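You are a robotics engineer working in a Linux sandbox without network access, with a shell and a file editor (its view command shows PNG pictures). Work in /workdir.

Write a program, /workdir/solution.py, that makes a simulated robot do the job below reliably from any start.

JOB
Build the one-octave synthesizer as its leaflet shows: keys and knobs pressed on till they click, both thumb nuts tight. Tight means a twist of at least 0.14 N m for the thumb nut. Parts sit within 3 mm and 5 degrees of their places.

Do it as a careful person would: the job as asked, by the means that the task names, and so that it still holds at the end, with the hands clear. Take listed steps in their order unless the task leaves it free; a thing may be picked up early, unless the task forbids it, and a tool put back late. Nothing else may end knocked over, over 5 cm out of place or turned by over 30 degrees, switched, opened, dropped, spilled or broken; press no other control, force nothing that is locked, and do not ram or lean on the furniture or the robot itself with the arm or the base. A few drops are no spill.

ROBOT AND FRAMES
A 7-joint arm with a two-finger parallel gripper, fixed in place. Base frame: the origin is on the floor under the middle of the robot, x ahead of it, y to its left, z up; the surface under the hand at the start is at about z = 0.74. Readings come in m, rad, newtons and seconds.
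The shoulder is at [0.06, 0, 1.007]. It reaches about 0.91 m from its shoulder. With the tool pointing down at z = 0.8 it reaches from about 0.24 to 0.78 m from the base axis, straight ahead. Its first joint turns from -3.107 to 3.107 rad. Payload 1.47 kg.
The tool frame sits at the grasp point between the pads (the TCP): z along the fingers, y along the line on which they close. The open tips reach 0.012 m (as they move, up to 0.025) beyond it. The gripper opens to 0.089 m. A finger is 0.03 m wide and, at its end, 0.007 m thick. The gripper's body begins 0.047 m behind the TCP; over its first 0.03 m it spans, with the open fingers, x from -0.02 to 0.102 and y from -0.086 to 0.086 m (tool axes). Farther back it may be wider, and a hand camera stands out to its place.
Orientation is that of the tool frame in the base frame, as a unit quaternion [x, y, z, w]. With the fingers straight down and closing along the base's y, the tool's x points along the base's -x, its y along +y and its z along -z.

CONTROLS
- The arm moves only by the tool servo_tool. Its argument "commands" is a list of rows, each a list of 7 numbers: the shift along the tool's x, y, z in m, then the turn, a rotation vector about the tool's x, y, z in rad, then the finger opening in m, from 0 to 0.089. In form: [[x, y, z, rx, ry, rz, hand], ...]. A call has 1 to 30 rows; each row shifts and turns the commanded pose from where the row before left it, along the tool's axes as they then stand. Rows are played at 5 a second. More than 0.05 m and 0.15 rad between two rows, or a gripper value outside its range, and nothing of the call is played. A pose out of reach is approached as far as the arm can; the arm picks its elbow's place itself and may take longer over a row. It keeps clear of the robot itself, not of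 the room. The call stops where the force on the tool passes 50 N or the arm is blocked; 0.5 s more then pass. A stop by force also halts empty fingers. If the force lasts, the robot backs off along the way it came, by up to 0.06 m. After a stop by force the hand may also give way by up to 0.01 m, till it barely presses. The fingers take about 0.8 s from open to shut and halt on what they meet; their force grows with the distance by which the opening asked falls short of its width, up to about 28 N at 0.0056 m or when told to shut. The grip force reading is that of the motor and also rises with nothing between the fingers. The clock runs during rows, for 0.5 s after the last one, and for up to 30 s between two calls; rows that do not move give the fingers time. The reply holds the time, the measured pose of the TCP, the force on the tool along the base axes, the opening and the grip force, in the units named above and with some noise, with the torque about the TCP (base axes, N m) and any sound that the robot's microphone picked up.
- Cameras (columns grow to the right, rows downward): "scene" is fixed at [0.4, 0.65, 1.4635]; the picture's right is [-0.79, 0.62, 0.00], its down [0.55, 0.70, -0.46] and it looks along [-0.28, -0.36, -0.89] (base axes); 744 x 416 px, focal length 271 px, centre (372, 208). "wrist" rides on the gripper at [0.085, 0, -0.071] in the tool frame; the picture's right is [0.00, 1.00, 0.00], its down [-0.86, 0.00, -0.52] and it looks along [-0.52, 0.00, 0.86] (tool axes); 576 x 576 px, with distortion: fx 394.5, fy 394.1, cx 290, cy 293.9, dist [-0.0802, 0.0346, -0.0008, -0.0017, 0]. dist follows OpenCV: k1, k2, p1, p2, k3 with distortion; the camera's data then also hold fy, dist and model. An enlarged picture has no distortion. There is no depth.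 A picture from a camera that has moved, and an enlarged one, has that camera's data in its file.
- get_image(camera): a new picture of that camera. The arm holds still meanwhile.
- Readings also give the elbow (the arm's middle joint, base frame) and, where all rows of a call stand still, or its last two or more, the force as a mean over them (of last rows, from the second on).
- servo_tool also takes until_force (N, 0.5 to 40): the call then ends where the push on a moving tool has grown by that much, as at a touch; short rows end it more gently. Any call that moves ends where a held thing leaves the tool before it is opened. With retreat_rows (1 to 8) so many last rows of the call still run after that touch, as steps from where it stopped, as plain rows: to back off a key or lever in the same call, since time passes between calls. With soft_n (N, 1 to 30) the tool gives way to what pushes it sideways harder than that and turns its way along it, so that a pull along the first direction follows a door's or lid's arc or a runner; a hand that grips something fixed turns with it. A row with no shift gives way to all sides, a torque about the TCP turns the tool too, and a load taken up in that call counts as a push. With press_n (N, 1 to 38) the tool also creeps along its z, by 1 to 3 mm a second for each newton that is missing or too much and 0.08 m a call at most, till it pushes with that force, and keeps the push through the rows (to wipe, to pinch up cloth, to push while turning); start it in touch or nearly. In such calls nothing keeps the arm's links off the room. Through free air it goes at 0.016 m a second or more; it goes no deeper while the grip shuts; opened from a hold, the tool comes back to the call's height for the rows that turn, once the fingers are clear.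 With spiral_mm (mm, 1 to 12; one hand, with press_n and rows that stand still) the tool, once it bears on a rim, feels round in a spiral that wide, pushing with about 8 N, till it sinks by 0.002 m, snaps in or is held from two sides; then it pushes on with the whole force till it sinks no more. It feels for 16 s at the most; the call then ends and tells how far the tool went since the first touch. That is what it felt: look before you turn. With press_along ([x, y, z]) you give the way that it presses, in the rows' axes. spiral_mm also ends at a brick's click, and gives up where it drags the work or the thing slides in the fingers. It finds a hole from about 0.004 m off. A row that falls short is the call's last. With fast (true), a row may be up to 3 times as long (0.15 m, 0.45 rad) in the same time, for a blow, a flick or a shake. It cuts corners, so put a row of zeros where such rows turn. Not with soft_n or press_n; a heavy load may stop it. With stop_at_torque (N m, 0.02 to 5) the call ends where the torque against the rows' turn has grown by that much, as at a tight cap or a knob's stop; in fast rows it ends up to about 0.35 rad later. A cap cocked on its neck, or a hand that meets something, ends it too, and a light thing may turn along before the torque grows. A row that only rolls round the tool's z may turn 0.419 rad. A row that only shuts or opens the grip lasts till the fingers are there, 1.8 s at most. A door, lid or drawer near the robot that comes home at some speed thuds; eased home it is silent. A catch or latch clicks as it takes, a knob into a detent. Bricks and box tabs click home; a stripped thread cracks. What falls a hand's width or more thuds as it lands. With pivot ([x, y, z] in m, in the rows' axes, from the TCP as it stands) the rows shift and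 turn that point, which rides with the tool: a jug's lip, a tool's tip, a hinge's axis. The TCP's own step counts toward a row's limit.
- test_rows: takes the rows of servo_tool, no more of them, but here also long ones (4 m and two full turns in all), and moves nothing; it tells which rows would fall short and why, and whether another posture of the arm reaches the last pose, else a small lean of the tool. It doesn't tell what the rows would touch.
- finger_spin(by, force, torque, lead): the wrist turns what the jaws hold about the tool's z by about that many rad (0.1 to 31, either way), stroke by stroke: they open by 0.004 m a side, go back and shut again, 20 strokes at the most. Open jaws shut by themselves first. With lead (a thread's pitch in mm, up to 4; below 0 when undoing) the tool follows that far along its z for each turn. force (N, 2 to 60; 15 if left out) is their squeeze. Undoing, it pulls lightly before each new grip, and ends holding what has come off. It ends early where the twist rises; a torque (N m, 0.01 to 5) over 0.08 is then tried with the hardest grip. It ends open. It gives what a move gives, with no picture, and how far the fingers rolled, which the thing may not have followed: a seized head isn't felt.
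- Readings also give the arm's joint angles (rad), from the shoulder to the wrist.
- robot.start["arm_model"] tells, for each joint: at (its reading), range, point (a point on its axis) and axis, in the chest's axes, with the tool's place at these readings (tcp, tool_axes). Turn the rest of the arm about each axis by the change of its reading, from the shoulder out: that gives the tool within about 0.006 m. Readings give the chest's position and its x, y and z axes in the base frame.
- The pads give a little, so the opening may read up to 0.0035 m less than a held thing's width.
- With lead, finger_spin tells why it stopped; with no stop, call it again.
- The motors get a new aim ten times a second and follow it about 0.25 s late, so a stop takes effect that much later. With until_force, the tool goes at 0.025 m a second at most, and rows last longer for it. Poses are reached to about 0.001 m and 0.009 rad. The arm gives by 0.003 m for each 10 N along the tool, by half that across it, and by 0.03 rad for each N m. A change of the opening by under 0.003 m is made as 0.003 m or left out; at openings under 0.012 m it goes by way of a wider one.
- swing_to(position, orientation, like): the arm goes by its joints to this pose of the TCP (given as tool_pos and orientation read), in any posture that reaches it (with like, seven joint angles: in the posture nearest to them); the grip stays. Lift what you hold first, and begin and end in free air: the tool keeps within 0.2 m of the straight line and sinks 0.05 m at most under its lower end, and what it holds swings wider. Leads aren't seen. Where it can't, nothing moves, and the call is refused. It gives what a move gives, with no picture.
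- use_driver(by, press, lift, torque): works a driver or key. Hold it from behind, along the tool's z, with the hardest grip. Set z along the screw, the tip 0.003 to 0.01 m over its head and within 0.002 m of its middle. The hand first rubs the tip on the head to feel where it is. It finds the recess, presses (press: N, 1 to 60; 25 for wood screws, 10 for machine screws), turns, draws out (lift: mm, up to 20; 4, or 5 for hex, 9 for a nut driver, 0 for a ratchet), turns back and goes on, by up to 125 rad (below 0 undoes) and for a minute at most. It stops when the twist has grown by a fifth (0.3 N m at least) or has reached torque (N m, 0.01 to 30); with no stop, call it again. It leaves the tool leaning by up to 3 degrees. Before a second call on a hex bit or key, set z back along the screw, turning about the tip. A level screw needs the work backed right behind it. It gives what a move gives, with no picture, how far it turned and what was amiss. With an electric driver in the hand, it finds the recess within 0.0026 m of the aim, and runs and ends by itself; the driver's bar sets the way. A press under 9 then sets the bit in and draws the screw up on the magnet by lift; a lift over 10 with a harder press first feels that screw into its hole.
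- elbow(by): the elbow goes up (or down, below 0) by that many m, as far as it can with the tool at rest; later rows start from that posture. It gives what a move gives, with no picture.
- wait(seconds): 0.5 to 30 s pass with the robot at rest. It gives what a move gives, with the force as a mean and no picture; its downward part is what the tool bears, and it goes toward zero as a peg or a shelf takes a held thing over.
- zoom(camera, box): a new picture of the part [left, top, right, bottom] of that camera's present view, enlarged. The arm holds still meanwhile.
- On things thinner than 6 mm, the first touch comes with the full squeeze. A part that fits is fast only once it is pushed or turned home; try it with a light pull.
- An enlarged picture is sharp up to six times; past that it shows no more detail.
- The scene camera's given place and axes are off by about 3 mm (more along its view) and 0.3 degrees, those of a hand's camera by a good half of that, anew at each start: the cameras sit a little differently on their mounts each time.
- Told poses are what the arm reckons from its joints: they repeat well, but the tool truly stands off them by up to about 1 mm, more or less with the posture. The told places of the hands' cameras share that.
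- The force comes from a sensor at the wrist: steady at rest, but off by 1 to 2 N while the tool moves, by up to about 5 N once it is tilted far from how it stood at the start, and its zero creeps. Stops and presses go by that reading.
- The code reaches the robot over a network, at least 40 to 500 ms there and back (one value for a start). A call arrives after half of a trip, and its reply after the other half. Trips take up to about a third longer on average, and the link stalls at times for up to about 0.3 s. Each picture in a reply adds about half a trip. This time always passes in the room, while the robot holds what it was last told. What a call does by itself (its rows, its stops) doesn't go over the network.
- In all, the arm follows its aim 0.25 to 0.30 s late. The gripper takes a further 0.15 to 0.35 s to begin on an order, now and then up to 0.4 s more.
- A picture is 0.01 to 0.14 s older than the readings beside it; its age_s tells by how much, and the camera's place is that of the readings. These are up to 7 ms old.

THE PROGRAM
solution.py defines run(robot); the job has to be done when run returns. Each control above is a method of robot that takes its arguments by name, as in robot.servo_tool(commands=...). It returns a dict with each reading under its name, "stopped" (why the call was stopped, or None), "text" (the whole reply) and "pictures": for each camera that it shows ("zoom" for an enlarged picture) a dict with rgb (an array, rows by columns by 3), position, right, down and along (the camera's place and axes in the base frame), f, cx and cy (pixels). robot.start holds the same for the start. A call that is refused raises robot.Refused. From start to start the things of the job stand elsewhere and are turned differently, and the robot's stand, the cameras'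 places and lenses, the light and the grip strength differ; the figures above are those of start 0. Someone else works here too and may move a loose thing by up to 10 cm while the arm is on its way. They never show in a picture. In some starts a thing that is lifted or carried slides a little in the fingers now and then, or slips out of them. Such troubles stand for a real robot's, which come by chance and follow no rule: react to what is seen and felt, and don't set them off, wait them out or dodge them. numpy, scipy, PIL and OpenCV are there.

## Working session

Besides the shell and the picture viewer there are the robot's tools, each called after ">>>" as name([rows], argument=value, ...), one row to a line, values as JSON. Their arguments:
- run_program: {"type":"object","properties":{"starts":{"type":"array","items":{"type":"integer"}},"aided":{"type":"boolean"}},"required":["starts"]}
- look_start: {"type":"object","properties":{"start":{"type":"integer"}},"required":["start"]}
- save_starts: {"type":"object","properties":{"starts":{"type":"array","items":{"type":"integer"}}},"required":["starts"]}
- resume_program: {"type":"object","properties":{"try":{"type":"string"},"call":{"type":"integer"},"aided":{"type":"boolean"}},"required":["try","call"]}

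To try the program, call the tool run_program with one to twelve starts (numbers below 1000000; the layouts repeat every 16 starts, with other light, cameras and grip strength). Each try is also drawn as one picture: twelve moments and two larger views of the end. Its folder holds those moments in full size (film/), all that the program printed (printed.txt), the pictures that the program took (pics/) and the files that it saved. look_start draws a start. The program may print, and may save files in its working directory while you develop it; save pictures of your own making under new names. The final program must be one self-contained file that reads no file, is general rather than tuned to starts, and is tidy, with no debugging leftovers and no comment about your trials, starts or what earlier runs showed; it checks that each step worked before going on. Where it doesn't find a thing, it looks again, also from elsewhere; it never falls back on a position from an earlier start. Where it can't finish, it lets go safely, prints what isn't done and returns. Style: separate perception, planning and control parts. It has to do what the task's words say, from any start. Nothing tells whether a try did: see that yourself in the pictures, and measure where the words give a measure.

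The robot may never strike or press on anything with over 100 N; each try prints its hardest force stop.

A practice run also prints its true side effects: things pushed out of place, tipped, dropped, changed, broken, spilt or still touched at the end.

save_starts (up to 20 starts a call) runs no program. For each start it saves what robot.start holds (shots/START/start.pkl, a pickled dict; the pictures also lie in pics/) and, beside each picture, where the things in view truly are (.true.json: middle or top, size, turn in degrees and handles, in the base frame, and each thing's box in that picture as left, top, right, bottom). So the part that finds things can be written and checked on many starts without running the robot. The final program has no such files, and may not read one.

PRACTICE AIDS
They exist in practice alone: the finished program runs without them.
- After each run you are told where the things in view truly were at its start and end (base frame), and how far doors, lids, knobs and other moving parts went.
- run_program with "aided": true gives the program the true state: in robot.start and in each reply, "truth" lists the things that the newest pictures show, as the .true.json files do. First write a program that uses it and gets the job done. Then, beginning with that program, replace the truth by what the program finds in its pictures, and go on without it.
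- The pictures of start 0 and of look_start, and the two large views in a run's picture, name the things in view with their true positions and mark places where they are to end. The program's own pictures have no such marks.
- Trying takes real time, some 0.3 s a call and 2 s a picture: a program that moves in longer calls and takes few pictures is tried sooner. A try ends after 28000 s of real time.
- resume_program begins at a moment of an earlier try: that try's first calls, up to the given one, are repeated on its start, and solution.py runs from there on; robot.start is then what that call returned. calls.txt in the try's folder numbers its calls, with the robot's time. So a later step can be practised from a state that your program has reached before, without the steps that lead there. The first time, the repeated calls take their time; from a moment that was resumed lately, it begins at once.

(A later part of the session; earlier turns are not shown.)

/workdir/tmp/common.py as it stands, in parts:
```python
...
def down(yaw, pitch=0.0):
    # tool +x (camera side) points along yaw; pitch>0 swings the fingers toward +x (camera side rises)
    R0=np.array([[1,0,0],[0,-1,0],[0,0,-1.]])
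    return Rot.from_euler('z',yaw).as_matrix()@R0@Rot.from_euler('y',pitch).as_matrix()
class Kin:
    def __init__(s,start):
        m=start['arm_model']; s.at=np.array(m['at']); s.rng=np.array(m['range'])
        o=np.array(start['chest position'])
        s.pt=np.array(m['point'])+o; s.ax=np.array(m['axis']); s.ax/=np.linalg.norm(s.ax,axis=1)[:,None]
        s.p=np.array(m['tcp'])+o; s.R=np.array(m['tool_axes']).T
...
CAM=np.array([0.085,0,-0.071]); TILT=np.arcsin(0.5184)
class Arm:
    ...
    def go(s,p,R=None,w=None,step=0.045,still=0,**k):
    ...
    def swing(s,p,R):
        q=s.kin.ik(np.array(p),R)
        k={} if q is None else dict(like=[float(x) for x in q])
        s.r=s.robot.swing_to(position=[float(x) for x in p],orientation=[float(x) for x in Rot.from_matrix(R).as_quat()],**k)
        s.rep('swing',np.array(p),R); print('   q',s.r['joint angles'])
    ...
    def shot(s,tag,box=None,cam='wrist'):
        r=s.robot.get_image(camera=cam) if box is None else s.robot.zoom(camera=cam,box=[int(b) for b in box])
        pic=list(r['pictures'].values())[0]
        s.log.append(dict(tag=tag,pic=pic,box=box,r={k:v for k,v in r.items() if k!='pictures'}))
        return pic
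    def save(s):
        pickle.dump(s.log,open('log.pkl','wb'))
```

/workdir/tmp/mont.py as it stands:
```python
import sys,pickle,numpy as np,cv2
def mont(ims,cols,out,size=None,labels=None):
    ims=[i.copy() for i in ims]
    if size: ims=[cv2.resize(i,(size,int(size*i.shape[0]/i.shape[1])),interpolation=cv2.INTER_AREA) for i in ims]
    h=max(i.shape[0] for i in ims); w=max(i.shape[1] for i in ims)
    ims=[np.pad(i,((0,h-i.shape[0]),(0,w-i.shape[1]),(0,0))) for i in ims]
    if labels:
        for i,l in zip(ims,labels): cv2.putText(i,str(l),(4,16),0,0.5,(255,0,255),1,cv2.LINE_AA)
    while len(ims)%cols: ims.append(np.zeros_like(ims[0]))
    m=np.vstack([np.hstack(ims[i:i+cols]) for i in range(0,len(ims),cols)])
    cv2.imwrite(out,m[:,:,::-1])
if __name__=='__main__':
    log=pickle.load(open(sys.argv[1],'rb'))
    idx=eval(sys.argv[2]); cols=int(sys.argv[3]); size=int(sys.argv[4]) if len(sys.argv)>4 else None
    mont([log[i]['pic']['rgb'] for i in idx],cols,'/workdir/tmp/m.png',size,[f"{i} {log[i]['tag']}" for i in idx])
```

```bash
cd /workdir && cat runs/011_start0/out.txt | cut -c1-220; python3 tmp/mont.py runs/011_start0/log.pkl "[0,1]" 2 576
```

```text
grip t 275.2 z 0.8687   F [-0.3, 0.4, 0.1] M [-0.05, -0.04, 0.01] w 0.0 22.4 
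go t 276.3 z 0.8423 err mm [-0.   1.4  1.8] mrad [7. 3. 4.]  F [-0.4, 0.3, 0.0] M [-0.03, -0.06, 0.0] w 0.0 21.8 
go t 277.4 z 0.8376 err mm [-0.   0.5  1.1] mrad [6. 2. 3.]  F [-0.4, 0.2, 0.2] M [-0.03, -0.07, 0.02] w 0.0 21.9 
go t 278.6 z 0.8325 err mm [0.3 0.9 1. ] mrad [6. 2. 7.]  F [-0.1, 0.0, 0.1] M [0.01, -0.01, 0.01] w 0.0 22.4 
go t 279.7 z 0.8312 err mm [0.8 0.8 1.7] mrad [6. 2. 7.]  F [-0.4, 0.0, 2.0] M [-0.02, -0.07, 0.02] w 0.0 22.2 
go t 280.8 z 0.8311 err mm [0.7 0.7 3.6] mrad [6. 0. 7.]  F [-0.2, 0.3, 5.2] M [-0.03, -0.05, 0.01] w 0.0 22.3 
go t 281.8 z 0.831 err mm [0.8 0.9 5.5] mrad [6. 2. 7.]  F [-2.6, -2.9, 9.4] M [-0.1, 0.0, 0.01] w 0.0 22.2 
go t 282.9 z 0.8309 err mm [0.8 0.8 7.4] mrad [6. 0. 7.]  F [-2.6, -2.9, 12.4] M [-0.12, 0.01, 0.01] w 0.0 21.9 
go t 284.0 z 0.8309 err mm [0.9 0.9 9.4] mrad [6. 0. 7.]  F [-3.1, -3.7, 14.1] M [-0.14, 0.02, 0.01] w 0.0 22.0 
go t 285.0 z 0.8307 err mm [ 0.9  0.9 11.2] mrad [6. 0. 7.]  F [-4.2, -5.0, 17.5] M [-0.19, 0.05, 0.01] w 0.0 22.3 
go t 286.1 z 0.8302 err mm [ 0.6  1.2 12.7] mrad [6. 0. 7.]  F [-5.3, -6.5, 20.1] M [-0.22, 0.06, 0.0] w 0.0 22.0 {'heard': 'snap'}
go t 287.2 z 0.8301 err mm [ 0.7  1.3 14.6] mrad [ 4. -0.  7.]  F [-6.3, -7.4, 23.2] M [-0.25, 0.08, -0.02] w 0.0 22.5 
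go t 288.2 z 0.8301 err mm [ 0.7  1.5 16.6] mrad [ 4. -0.  5.]  F [-7.1, -8.8, 26.7] M [-0.32, 0.11, -0.01] w 0.0 21.7 
go t 289.3 z 0.8302 err mm [ 0.8  1.4 18.7] mrad [ 4. -0.  7.]  F [-8.5, -10.7, 30.3] M [-0.34, 0.15, -0.01] w 0.0 22.2 
go t 290.4 z 0.8301 err mm [ 0.9  1.6 20.6] mrad [ 4. -0.  7.]  F [-9.6, -12.3, 34.1] M [-0.41, 0.17, 0.0] w 0.0 21.8 
go t 291.6 z 0.8621 err mm [-0.4  0.2  0.6] mrad [6. 2. 5.]  F [0.0, 0.0, -0.2] M [0.01, 0.0, 0.0] w 0.0 22.7 
go t 293.2 z 0.8625 err mm [-0.1  0.5  1. ] mrad [6. 2. 7.]  F [0.0, 0.1, 0.0] M [-0.02, 0.0, 0.01] w 0.0 21.7 
press_n
go t 294.4 z 0.8347 err mm [0.2 0.7 1.2] mrad [6. 2. 7.]  F [-0.2, 0.2, 0.4] M [-0.02, -0.04, 0.03] w 0.0 22.1 
press t 297.7 z 0.8301   F [-9.8, -13.2, 31.1] M [-0.37, 0.24, -0.01] w 0.0 22.0 
t: 297.7
tool_pos: [0.3822, 0.4255, 0.8301]
orientation: [0.923, 0.385, 0.0, -0.002]
ft_force: [-9.8, -13.2, 31.1]
mean force: [-8.06, -10.74, 25.34]
moment: [-0.37, 0.24, -0.01]
width: 0.0
grip_force: 22.0
joint angles: [0.682, 0.396, 0.257, 1.957, -0.131, 0.805, 0.22]
elbow: [0.1761, 0.111, 1.258]
joints allow a turn about the tool's z of: [3.491, -3.84]
chest position: [-0.0006, -0.0008, 1.007]
chest axes: [[1.0, 0.0, 0.0006], [0.0, 1.0, 0.0007], [-0.0006, -0.0007, 1.0]]
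go t 298.7 z 0.8443 err mm [ -0.1  -0.3 -17.2] mrad [6. 2. 7.]  F [-0.2, -0.1, -0.4] M [0.0, -0.03, 0.02] w 0.0 22.0 
```

View /workdir/tmp/m.png

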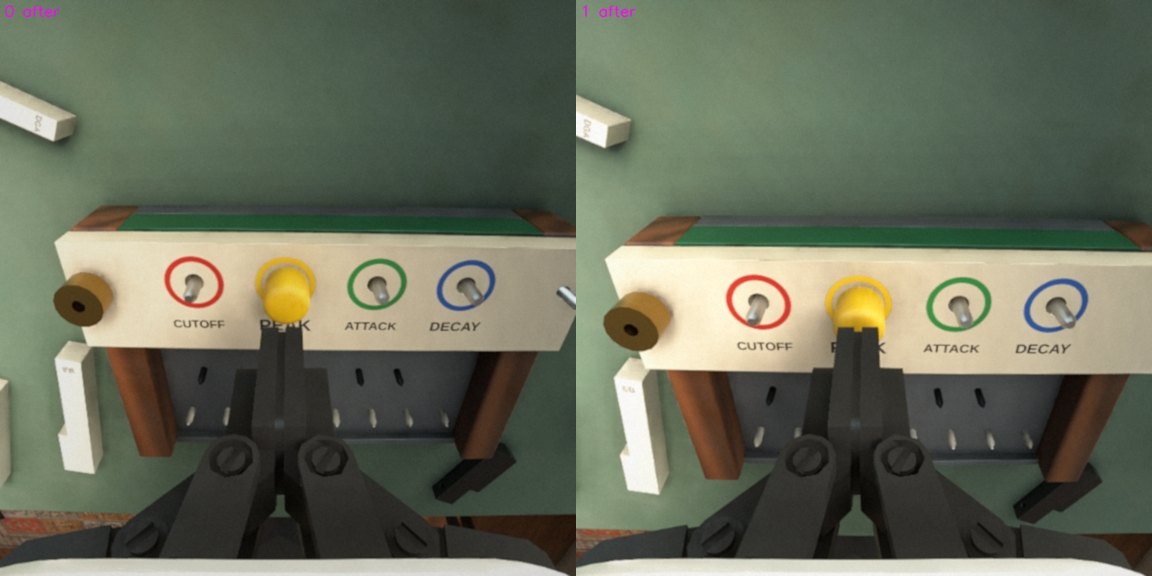

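```bash
cd /workdir
df -h . | tail -1; ls runs/010_start0/pics | head -8; cat runs/010_start0/pics/$(ls runs/010_start0/pics | grep json | head -1); du -sh runs; python3 - <<'EOF'
import pickle,cv2,glob,numpy as np,json
log=pickle.load(open('runs/010_start0/log.pkl','rb'))
fs=sorted(glob.glob('runs/010_start0/pics/*.png'))
for f in fs[:4]:
    im=cv2.imread(f)[:,:,::-1]
    print(f,im.shape,[int(np.abs(im.astype(int)-l['pic']['rgb']).max()) for l in log[:3]] if im.shape==(576,576,3) else '')
print({k:v for k,v in log[0]['pic'].items() if k!='rgb'}); print(log[0]['r'].keys())
for s in range(16):
    th={}
    for f in glob.glob(f'shots/{s}/pics/*.true.json'):
        for t in json.load(open(f))['things']: th[(t['name'],tuple(t['centre']))]=t
    out=[]
    for t in th.values():
        x,y,_=t['centre']; r=np.hypot(x-0.06,y); az=np.degrees(np.arctan2(y,x-0.06))
        if r>0.70 or r<0.27: out.append(f"{t['name'].replace(' piano key','')} r{r:.2f} az{az:.0f} long-off-radial {((t['yaw']+(0 if 'panel' in t['name'] else 90)-az)+90)%180-90:.0f}")
    print(s,len(th),'; '.join(out))
st=pickle.load(open('shots/0/start.pkl','rb')); print(st['arm_model']); print(st.keys())
EOF
```

```text
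/dev/vda        252G  1.7G   80G   2% /
000_scene.json
000_scene.png
000_wrist.json
000_wrist.png
006_wrist.json
006_wrist.png
011_wrist.json
011_wrist.png
{"position": [0.4, 0.65, 1.4635], "right": [-0.7853, 0.6191, 0.0], "down": [0.551, 0.6989, -0.4561], "along": [-0.2824, -0.3582, -0.8899], "f": 271.0, "cx": 372.0, "cy": 208.0, "age_s": 0.1}219M	runs
runs/010_start0/pics/000_scene.png (416, 744, 3) 
runs/010_start0/pics/000_wrist.png (576, 576, 3) [233, 223, 228]
runs/010_start0/pics/006_wrist.png (576, 576, 3) [0, 205, 236]
runs/010_start0/pics/011_wrist.png (576, 576, 3) [205, 0, 219]
{'position': array([0.6667, 0.0061, 0.8779]), 'right': array([-0.7098, -0.7044, -0.0008]), 'down': array([-0.6028,  0.6069,  0.5179]), 'along': array([-0.3644,  0.368 , -0.8554]), 'f': 394.5, 'cx': 290.0, 'cy': 293.9, 'fy': 394.1, 'dist': array([-0.0802,  0.0346, -0.0008, -0.0017,  0.    ]), 'model': 'radial', 'age_s': 0.027}
dict_keys(['stopped', 'text', 'taken', 'truth'])
0 16 black r0.72 az11 long-off-radial -68; white dga r0.73 az81 long-off-radial 58
1 16 
2 16 black r0.78 az-0 long-off-radial 42; black r0.84 az15 long-off-radial -69
3 16 black r0.80 az20 long-off-radial -53; white eb r0.72 az77 long-off-radial -32; white dga r0.75 az72 long-off-radial -21
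4 16 black r0.73 az-47 long-off-radial -73; white cf r0.20 az2 long-off-radial -88
5 16 black r0.70 az12 long-off-radial 81; black r0.75 az20 long-off-radial 51; white dga r0.71 az65 long-off-radial 53
6 16 white end r0.25 az12 long-off-radial 87
7 16 black r0.83 az9 long-off-radial -28; white eb r0.71 az76 long-off-radial -49; white dga r0.79 az67 long-off-radial -9; white dga r0.71 az51 long-off-radial 76; thumb nut r0.72 az40 long-off-radial 52
8 16 black r0.25 az-8 long-off-radial -48; white dga r0.76 az58 long-off-radial -61; white cf r0.83 az57 long-off-radial -61; white dga r0.83 az49 long-off-radial -48; white eb r0.78 az44 long-off-radial -53
9 16 black r0.79 az20 long-off-radial -17; black r0.70 az16 long-off-radial 19
10 16 black r0.73 az-1 long-off-radial 69; white dga r0.74 az62 long-off-radial 1
11 16 black r0.77 az9 long-off-radial 6
12 16 black r0.26 az-12 long-off-radial 58; white dga r0.27 az24 long-off-radial 86; white eb r0.72 az29 long-off-radial 61
13 16 knob panel r0.73 az12 long-off-radial 23; white eb r0.71 az73 long-off-radial -29
14 16 
15 16 black r0.74 az10 long-off-radial -25; white dga r0.74 az83 long-off-radial -31
{'at': [1.36991, -0.00908, 0.00646, 1.74411, -0.00087, 1.40691, -1.76453], 'range': [[-3.05433, 3.05433], [-2.02458, 2.05949], [-3.05433, 3.05433], [-0.05236, 3.15905], [-3.05433, 3.05433], [-1.65806, 3.10669], [-3.05433, 3.05433]], 'point': [[0.06, 0.0, 0.0], [0.06, 0.0, 0.0], [0.0595, -0.0026, 0.293], [0.0696, 0.0489, 0.2935], [0.1374, 0.3928, 0.3139], [0.1374, 0.3928, 0.3139], [0.1521, 0.4674, 0.2169]], 'axis': [[0.0, 0.0, 1.0], [-0.9799, 0.1996, 0.0], [-0.0018, -0.0089, 1.0], [-0.9811, 0.1933, -0.0001], [0.1907, 0.9679, -0.1635], [-0.9812, 0.1931, -0.001], [0.0009, -0.0004, -1.0]], 'slides': [False, False, False, False, False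, False, False], 'tcp': [0.1523, 0.4673, 0.0671], 'tool_axes': [[-1.0, 0.0006, -0.0009], [0.0006, 1.0, -0.0004], [0.0009, -0.0004, -1.0]]}
dict_keys(['stopped', 'text', 't', 'tool_pos', 'orientation', 'ft_force', 'moment', 'width', 'grip_force', 'joint angles', 'elbow', 'chest position', 'chest axes', 'pictures', 'arm_model'])
```

```bash
cd /workdir && cp tmp/common.py solution.py && cat >> solution.py <<'EOF'
import sys
D=np.radians; Z=np.array([0,0,1.]); Z0=0.7402
def u(a): return np.array([np.cos(a),np.sin(a),0])
def run(robot):
    sys.stdout=open('out.txt','w')
    a=Arm(robot)
    try:
        a.go(a.p+0.1*Z)
        for az in (105,70,35,0,-35,-70):
            R=down(D(az),0.545); cam=np.array([0.06,0,Z0+0.52])+0.46*u(D(az))
            a.swing(cam-R@CAM,R); a.shot('survey')
    finally:
        a.save(); sys.stdout.flush()
EOF
```

```text
(no output)
```

>>> run_program(starts=[16,17,18,19,20,21,22,23], aided=true)

```text
start 16: the program ran to its end; ended at 15 s after 13 calls; force stops 0; side effects: none; picture: runs/012_start16/film.png
truly, at the start (base frame, m): knob panel middle [0.607, 0.066, 0.746], turned -45.0 degrees; black piano key middle [0.47, 0.176, 0.746], turned 155.0 degrees; black piano key middle [0.521, 0.247, 0.746], turned -167.0 degrees; black piano key middle [0.554, 0.316, 0.746], turned -115.0 degrees; black piano key middle [0.768, 0.143, 0.746], turned 33.0 degrees; black piano key middle [0.348, 0.176, 0.746], turned -66.0 degrees; white cf piano key middle [0.062, 0.656, 0.749], turned -86.0 degrees; white dga piano key middle [0.071, 0.537, 0.749], turned 149.0 degrees; white eb piano key middle [0.188, 0.439, 0.749], turned -56.0 degrees; white cf piano key middle [-0.038, 0.544, 0.749], turned -50.0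 degrees; white dga piano key middle [0.169, 0.725, 0.749], turned 49.0 degrees; white dga piano key middle [0.333, 0.592, 0.749], turned -160.0 degrees; white eb piano key middle [0.249, 0.668, 0.749], turned -51.0 degrees; white end piano key middle [0.111, 0.474, 0.749], turned -65.0 degrees; thumb nut middle [0.205, 0.294, 0.747], turned -45.0 degrees; thumb nut middle [0.182, 0.538, 0.747], turned -133.0 degrees
truly, at the end (base frame, m): knob panel middle [0.607, 0.066, 0.746], turned -45.0 degrees; black piano key middle [0.47, 0.176, 0.746], turned 155.0 degrees; black piano key middle [0.521, 0.247, 0.746], turned -167.0 degrees; black piano key middle [0.554, 0.316, 0.746], turned -115.0 degrees; black piano key middle [0.768, 0.143, 0.746], turned 33.0 degrees; black piano key middle [0.348, 0.176, 0.746], turned -66.0 degrees; white cf piano key middle [0.062, 0.656, 0.749], turned -86.0 degrees; white dga piano key middle [0.071, 0.537, 0.749], turned 149.0 degrees; white eb piano key middle [0.188, 0.439, 0.749], turned -56.0 degrees; white cf piano key middle [-0.038, 0.544, 0.749], turned -50.0 degrees; white dga piano key middle [0.169, 0.725, 0.749], turned 49.0 degrees; white dga piano key middle [0.333, 0.592, 0.749], turned -160.0 degrees; white eb piano key middle [0.249, 0.668, 0.749], turned -51.0 degrees; white end piano key middle [0.111, 0.474, 0.749], turned -65.0 degrees; thumb nut middle [0.205, 0.294, 0.747], turned -45.0 degrees; thumb nut middle [0.182, 0.538, 0.747], turned -133.0 degrees

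start 17: the program ran to its end; ended at 16 s after 13 calls; force stops 0; side effects: none; picture: runs/012_start17/film.png
truly, at the start (base frame, m): knob panel middle [0.735, -0.035, 0.746], turned 115.0 degrees; black piano key middle [0.636, -0.094, 0.746], turned 57.0 degrees; black piano key middle [0.563, -0.035, 0.746], turned -45.0 degrees; black piano key middle [0.604, 0.315, 0.746], turned 77.0 degrees; black piano key middle [0.372, 0.141, 0.746], turned -29.0 degrees; black piano key middle [0.508, 0.038, 0.746], turned 117.0 degrees; white cf piano key middle [0.48, 0.557, 0.749], turned -40.0 degrees; white dga piano key middle [0.202, 0.401, 0.749], turned -44.0 degrees; white eb piano key middle [0.257, 0.226, 0.749], turned -131.0 degrees; white cf piano key middle [0.118, 0.423, 0.749], turned 95.0 degrees; white dga piano key middle [0.323, 0.544, 0.749], turned -25.0 degrees; white dga piano key middle [0.308, 0.341, 0.749], turned -42.0 degrees; white eb piano key middle [0.19, 0.593, 0.749], turned -40.0 degrees; white end piano key middle [0.261, 0.391, 0.749], turned -52.0 degrees; thumb nut middle [0.668, 0.261, 0.747], turned -157.0 degrees; thumb nut middle [0.545, 0.379, 0.747], turned 178.0 degrees
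truly, at the end (base frame, m): knob panel middle [0.735, -0.035, 0.746], turned 115.0 degrees; black piano key middle [0.636, -0.094, 0.746], turned 57.0 degrees; black piano key middle [0.563, -0.035, 0.746], turned -45.0 degrees; black piano key middle [0.604, 0.315, 0.746], turned 77.0 degrees; black piano key middle [0.372, 0.141, 0.746], turned -29.0 degrees; black piano key middle [0.508, 0.038, 0.746], turned 117.0 degrees; white cf piano key middle [0.48, 0.557, 0.749], turned -40.0 degrees; white dga piano key middle [0.202, 0.401, 0.749], turned -44.0 degrees; white eb piano key middle [0.257, 0.226, 0.749], turned -131.0 degrees; white cf piano key middle [0.118, 0.423, 0.749], turned 95.0 degrees; white dga piano key middle [0.323, 0.544, 0.749], turned -25.0 degrees; white dga piano key middle [0.308, 0.341, 0.749], turned -42.0 degrees; white eb piano key middle [0.19, 0.593, 0.749], turned -40.0 degrees; white end piano key middle [0.261, 0.391, 0.749], turned -52.0 degrees; thumb nut middle [0.668, 0.261, 0.747], turned -157.0 degrees; thumb nut middle [0.545, 0.379, 0.747], turned 178.0 degrees

start 18: the program ran to its end; ended at 13 s after 13 calls; force stops 0; side effects: none; picture: runs/012_start18/film.png
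truly, at the start (base frame, m): knob panel middle [0.654, 0.128, 0.746], turned -48.0 degrees; black piano key middle [0.838, -0.001, 0.746], turned -48.0 degrees; black piano key middle [0.435, 0.163, 0.746], turned -50.0 degrees; black piano key middle [0.87, 0.218, 0.746], turned 36.0 degrees; black piano key middle [0.608, 0.001, 0.746], turned 65.0 degrees; black piano key middle [0.512, 0.04, 0.746], turned 22.0 degrees; white cf piano key middle [0.397, 0.542, 0.749], turned -23.0 degrees; white dga piano key middle [0.256, 0.505, 0.749], turned -47.0 degrees; white eb piano key middle [0.265, 0.366, 0.749], turned -46.0 degrees; white cf piano key middle [0.08, 0.492, 0.749], turned -77.0 degrees; white dga piano key middle [0.271, 0.587, 0.749], turned -41.0 degrees; white dga piano key middle [0.561, 0.399, 0.749], turned -126.0 degrees; white eb piano key middle [0.254, 0.671, 0.749], turned -45.0 degrees; white end piano key middle [0.257, 0.437, 0.749], turned -39.0 degrees; thumb nut middle [0.373, 0.25, 0.747], turned 139.0 degrees; thumb nut middle [0.276, 0.285, 0.747], turned -86.0 degrees
truly, at the end (base frame, m): knob panel middle [0.654, 0.128, 0.746], turned -48.0 degrees; black piano key middle [0.838, -0.001, 0.746], turned -48.0 degrees; black piano key middle [0.435, 0.163, 0.746], turned -50.0 degrees; black piano key middle [0.87, 0.218, 0.746], turned 36.0 degrees; black piano key middle [0.608, 0.001, 0.746], turned 65.0 degrees; black piano key middle [0.512, 0.04, 0.746], turned 22.0 degrees; white cf piano key middle [0.397, 0.542, 0.749], turned -23.0 degrees; white dga piano key middle [0.256, 0.505, 0.749], turned -47.0 degrees; white eb piano key middle [0.265, 0.366, 0.749], turned -46.0 degrees; white dga piano key middle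 [0.271, 0.587, 0.749], turned -41.0 degrees; white dga piano key middle [0.561, 0.399, 0.749], turned -126.0 degrees; white eb piano key middle [0.254, 0.671, 0.749], turned -45.0 degrees; white end piano key middle [0.257, 0.437, 0.749], turned -39.0 degrees; thumb nut middle [0.373, 0.25, 0.747], turned 139.0 degrees; thumb nut middle [0.276, 0.285, 0.747], turned -86.0 degrees; red knob middle [0.764, 0.149, 0.749], turned 139.0 degrees

start 19: the program ran to its end; ended at 14 s after 13 calls; force stops 0; side effects: none; picture: runs/012_start19/film.png
truly, at the start (base frame, m): knob panel middle [0.58, 0.166, 0.746], turned -49.0 degrees; black piano key middle [0.262, 0.3, 0.746], turned 31.0 degrees; black piano key middle [0.569, 0.037, 0.746], turned 114.0 degrees; black piano key middle [0.809, 0.278, 0.746], turned -123.0 degrees; black piano key middle [0.703, 0.194, 0.746], turned -131.0 degrees; black piano key middle [0.708, 0.027, 0.746], turned -43.0 degrees; white cf piano key middle [0.336, 0.591, 0.749], turned -46.0 degrees; white dga piano key middle [0.135, 0.569, 0.749], turned -109.0 degrees; white eb piano key middle [0.221, 0.705, 0.749], turned -45.0 degrees; white cf piano key middle [0.055, 0.494, 0.749], turned -132.0 degrees; white dga piano key middle [0.292, 0.713, 0.749], turned -39.0 degrees; white dga piano key middle [0.373, 0.542, 0.749], turned -48.0 degrees; white eb piano key middle [0.301, 0.638, 0.749], turned -39.0 degrees; white end piano key middle [0.166, 0.427, 0.749], turned 153.0 degrees; thumb nut middle [0.407, 0.177, 0.747], turned -36.0 degrees; thumb nut middle [0.338, 0.223, 0.747], turned 161.0 degrees
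truly, at the end (base frame, m): knob panel middle [0.58, 0.166, 0.746], turned -49.0 degrees; black piano key middle [0.262, 0.3, 0.746], turned 31.0 degrees; black piano key middle [0.569, 0.037, 0.746], turned 114.0 degrees; black piano key middle [0.809, 0.278, 0.746], turned -123.0 degrees; black piano key middle [0.703, 0.194, 0.746], turned -131.0 degrees; black piano key middle [0.708, 0.027, 0.746], turned -43.0 degrees; white cf piano key middle [0.336, 0.591, 0.749], turned -46.0 degrees; white dga piano key middle [0.135, 0.569, 0.749], turned -109.0 degrees; white eb piano key middle [0.221, 0.705, 0.749], turned -45.0 degrees; white cf piano key middle [0.055, 0.494, 0.749], turned -132.0 degrees; white dga piano key middle [0.292, 0.713, 0.749], turned -39.0 degrees; white dga piano key middle [0.373, 0.542, 0.749], turned -48.0 degrees; white eb piano key middle [0.301, 0.638, 0.749], turned -39.0 degrees; white end piano key middle [0.166, 0.427, 0.749], turned 153.0 degrees; thumb nut middle [0.407, 0.177, 0.747], turned -36.0 degrees; thumb nut middle [0.338, 0.223, 0.747], turned 161.0 degrees

start 20: the program ran to its end; ended at 18 s after 13 calls; force stops 0; side effects: none; picture: runs/012_start20/film.png
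truly, at the start (base frame, m): knob panel middle [0.471, -0.444, 0.746], turned -92.0 degrees; black piano key middle [0.38, -0.525, 0.746], turned -108.0 degrees; black piano key middle [0.346, -0.383, 0.746], turned -162.0 degrees; black piano key middle [0.348, -0.297, 0.746], turned 102.0 degrees; black piano key middle [0.399, -0.438, 0.746], turned 176.0 degrees; black piano key middle [0.562, -0.531, 0.746], turned -30.0 degrees; white cf piano key middle [0.264, 0.007, 0.749], turned -176.0 degrees; white dga piano key middle [0.384, 0.269, 0.749], turned 66.0 degrees; white eb piano key middle [0.36, 0.009, 0.749], turned -87.0 degrees; white cf piano key middle [0.401, 0.104, 0.749], turned -92.0 degrees; white dga piano key middle [0.564, 0.157, 0.749], turned 10.0 degrees; white dga piano key middle [0.55, 0.033, 0.749], turned -98.0 degrees; white eb piano key middle [0.516, 0.266, 0.749], turned -105.0 degrees; white end piano key middle [0.443, 0.18, 0.749], turned 119.0 degrees; thumb nut middle [0.34, -0.217, 0.747], turned 142.0 degrees; thumb nut middle [0.296, -0.384, 0.747], turned 132.0 degrees
truly, at the end (base frame, m): knob panel middle [0.471, -0.444, 0.746], turned -92.0 degrees; black piano key middle [0.38, -0.525, 0.746], turned -108.0 degrees; black piano key middle [0.346, -0.383, 0.746], turned -162.0 degrees; black piano key middle [0.348, -0.297, 0.746], turned 102.0 degrees; black piano key middle [0.399, -0.438, 0.746], turned 176.0 degrees; black piano key middle [0.562, -0.531, 0.746], turned -30.0 degrees; white cf piano key middle [0.264, 0.007, 0.749], turned -176.0 degrees; white dga piano key middle [0.384, 0.269, 0.749], turned 66.0 degrees; white eb piano key middle [0.36, 0.009, 0.749], turned -87.0 degrees; white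 cf piano key middle [0.401, 0.104, 0.749], turned -92.0 degrees; white dga piano key middle [0.564, 0.157, 0.749], turned 10.0 degrees; white dga piano key middle [0.55, 0.033, 0.749], turned -98.0 degrees; white eb piano key middle [0.516, 0.266, 0.749], turned -105.0 degrees; white end piano key middle [0.443, 0.18, 0.749], turned 119.0 degrees; thumb nut middle [0.34, -0.217, 0.747], turned 142.0 degrees; thumb nut middle [0.296, -0.384, 0.747], turned 132.0 degrees

start 21: the program ran to its end; ended at 14 s after 13 calls; force stops 0; side effects: none; picture: runs/012_start21/film.png
truly, at the start (base frame, m): knob panel middle [0.639, 0.132, 0.746], turned -48.0 degrees; black piano key middle [0.746, 0.147, 0.746], turned 3.0 degrees; black piano key middle [0.629, 0.013, 0.746], turned -71.0 degrees; black piano key middle [0.698, -0.044, 0.746], turned -34.0 degrees; black piano key middle [0.669, 0.31, 0.746], turned 168.0 degrees; black piano key middle [0.768, 0.262, 0.746], turned -19.0 degrees; white cf piano key middle [0.208, 0.663, 0.749], turned -47.0 degrees; white dga piano key middle [0.183, 0.445, 0.749], turned -41.0 degrees; white eb piano key middle [0.325, 0.279, 0.749], turned 43.0 degrees; white cf piano key middle [0.092, 0.519, 0.749], turned -81.0 degrees; white dga piano key middle [0.358, 0.642, 0.749], turned 28.0 degrees; white dga piano key middle [0.399, 0.503, 0.749], turned -44.0 degrees; white eb piano key middle [0.32, 0.531, 0.749], turned -63.0 degrees; white end piano key middle [0.282, 0.377, 0.749], turned -46.0 degrees; thumb nut middle [0.573, 0.389, 0.747], turned 14.0 degrees; thumb nut middle [0.27, 0.43, 0.747], turned 82.0 degrees
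truly, at the end (base frame, m): knob panel middle [0.639, 0.132, 0.746], turned -48.0 degrees; black piano key middle [0.746, 0.147, 0.746], turned 3.0 degrees; black piano key middle [0.629, 0.013, 0.746], turned -71.0 degrees; black piano key middle [0.698, -0.044, 0.746], turned -34.0 degrees; black piano key middle [0.669, 0.31, 0.746], turned 168.0 degrees; black piano key middle [0.768, 0.262, 0.746], turned -19.0 degrees; white cf piano key middle [0.208, 0.663, 0.749], turned -47.0 degrees; white dga piano key middle [0.183, 0.445, 0.749], turned -41.0 degrees; white eb piano key middle [0.325, 0.279, 0.749], turned 43.0 degrees; white cf piano key middle [0.092, 0.519, 0.749], turned -81.0 degrees; white dga piano key middle [0.358, 0.642, 0.749], turned 28.0 degrees; white dga piano key middle [0.399, 0.503, 0.749], turned -44.0 degrees; white eb piano key middle [0.32, 0.531, 0.749], turned -63.0 degrees; white end piano key middle [0.282, 0.377, 0.749], turned -46.0 degrees; thumb nut middle [0.573, 0.389, 0.747], turned 14.0 degrees; thumb nut middle [0.27, 0.43, 0.747], turned 82.0 degrees

start 22: the program ran to its end; ended at 17 s after 13 calls; force stops 0; side effects: none; picture: runs/012_start22/film.png
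truly, at the start (base frame, m): knob panel middle [0.432, -0.351, 0.746], turned -99.0 degrees; black piano key middle [0.311, -0.136, 0.746], turned -43.0 degrees; black piano key middle [0.31, -0.317, 0.746], turned 58.0 degrees; black piano key middle [0.436, -0.573, 0.746], turned -50.0 degrees; black piano key middle [0.321, -0.423, 0.746], turned 30.0 degrees; black piano key middle [0.561, -0.412, 0.746], turned 152.0 degrees; white cf piano key middle [0.546, 0.129, 0.749], turned 95.0 degrees; white dga piano key middle [0.466, 0.281, 0.749], turned -98.0 degrees; white eb piano key middle [0.408, 0.145, 0.749], turned -161.0 degrees; white cf piano key middle [0.323, 0.242, 0.749], turned 178.0 degrees; white dga piano key middle [0.697, 0.269, 0.749], turned -166.0 degrees; white dga piano key middle [0.582, -0.016, 0.749], turned 0.0 degrees; white eb piano key middle [0.532, 0.185, 0.749], turned -86.0 degrees; white end piano key middle [0.3, 0.052, 0.749], turned -171.0 degrees; thumb nut middle [0.332, 0.152, 0.747], turned -27.0 degrees; thumb nut middle [0.61, -0.243, 0.747], turned -48.0 degrees
truly, at the end (base frame, m): knob panel middle [0.432, -0.351, 0.746], turned -99.0 degrees; black piano key middle [0.311, -0.136, 0.746], turned -43.0 degrees; black piano key middle [0.31, -0.317, 0.746], turned 58.0 degrees; black piano key middle [0.436, -0.573, 0.746], turned -50.0 degrees; black piano key middle [0.321, -0.423, 0.746], turned 30.0 degrees; black piano key middle [0.561, -0.412, 0.746], turned 152.0 degrees; white cf piano key middle [0.546, 0.129, 0.749], turned 95.0 degrees; white dga piano key middle [0.466, 0.281, 0.749], turned -98.0 degrees; white eb piano key middle [0.408, 0.145, 0.749], turned -161.0 degrees; white cf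 piano key middle [0.323, 0.242, 0.749], turned 178.0 degrees; white dga piano key middle [0.697, 0.269, 0.749], turned -166.0 degrees; white dga piano key middle [0.582, -0.016, 0.749], turned 0.0 degrees; white eb piano key middle [0.532, 0.185, 0.749], turned -86.0 degrees; white end piano key middle [0.3, 0.052, 0.749], turned -171.0 degrees; thumb nut middle [0.332, 0.152, 0.747], turned -27.0 degrees; thumb nut middle [0.61, -0.243, 0.747], turned -48.0 degrees

start 23: the program ran to its end; ended at 15 s after 13 calls; force stops 0; side effects: none; picture: runs/012_start23/film.png
truly, at the start (base frame, m): knob panel middle [0.708, 0.168, 0.746], turned -52.0 degrees; black piano key middle [0.663, 0.057, 0.746], turned -144.0 degrees; black piano key middle [0.755, -0.036, 0.746], turned 139.0 degrees; black piano key middle [0.585, 0.173, 0.746], turned 58.0 degrees; black piano key middle [0.612, -0.011, 0.746], turned -117.0 degrees; black piano key middle [0.884, 0.124, 0.746], turned 71.0 degrees; white cf piano key middle [0.125, 0.565, 0.749], turned 125.0 degrees; white dga piano key middle [0.145, 0.447, 0.749], turned -144.0 degrees; white eb piano key middle [0.235, 0.692, 0.749], turned 117.0 degrees; white cf piano key middle [0.208, 0.539, 0.749], turned -48.0 degrees; white dga piano key middle [0.374, 0.727, 0.749], turned -32.0 degrees; white dga piano key middle [0.503, 0.556, 0.749], turned -143.0 degrees; white eb piano key middle [0.346, 0.562, 0.749], turned -86.0 degrees; white end piano key middle [0.248, 0.483, 0.749], turned -24.0 degrees; thumb nut middle [0.377, 0.302, 0.747], turned 177.0 degrees; thumb nut middle [0.606, 0.463, 0.747], turned -178.0 degrees
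truly, at the end (base frame, m): knob panel middle [0.708, 0.168, 0.746], turned -52.0 degrees; black piano key middle [0.663, 0.057, 0.746], turned -144.0 degrees; black piano key middle [0.755, -0.036, 0.746], turned 139.0 degrees; black piano key middle [0.585, 0.173, 0.746], turned 58.0 degrees; black piano key middle [0.612, -0.011, 0.746], turned -117.0 degrees; black piano key middle [0.884, 0.124, 0.746], turned 71.0 degrees; white cf piano key middle [0.125, 0.565, 0.749], turned 125.0 degrees; white dga piano key middle [0.145, 0.447, 0.749], turned -144.0 degrees; white eb piano key middle [0.235, 0.692, 0.749], turned 117.0 degrees; white cf piano key middle [0.208, 0.539, 0.749], turned -48.0 degrees; white dga piano key middle [0.374, 0.727, 0.749], turned -32.0 degrees; white dga piano key middle [0.503, 0.556, 0.749], turned -143.0 degrees; white eb piano key middle [0.346, 0.562, 0.749], turned -86.0 degrees; white end piano key middle [0.248, 0.483, 0.749], turned -24.0 degrees; thumb nut middle [0.377, 0.302, 0.747], turned 177.0 degrees; thumb nut middle [0.606, 0.463, 0.747], turned -178.0 degrees
```

```bash
cd /workdir && python3 - <<'EOF'
import sys; sys.path.insert(0,'tmp')
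from mont import mont
import pickle
ims=[]
for s in (16,18,20,23):
    log=pickle.load(open(f'runs/012_start{s}/log.pkl','rb')); ims+=[l['pic']['rgb'] for l in log]
mont(ims,6,'tmp/m.png',330)
EOF
```

```text
(no output)
```

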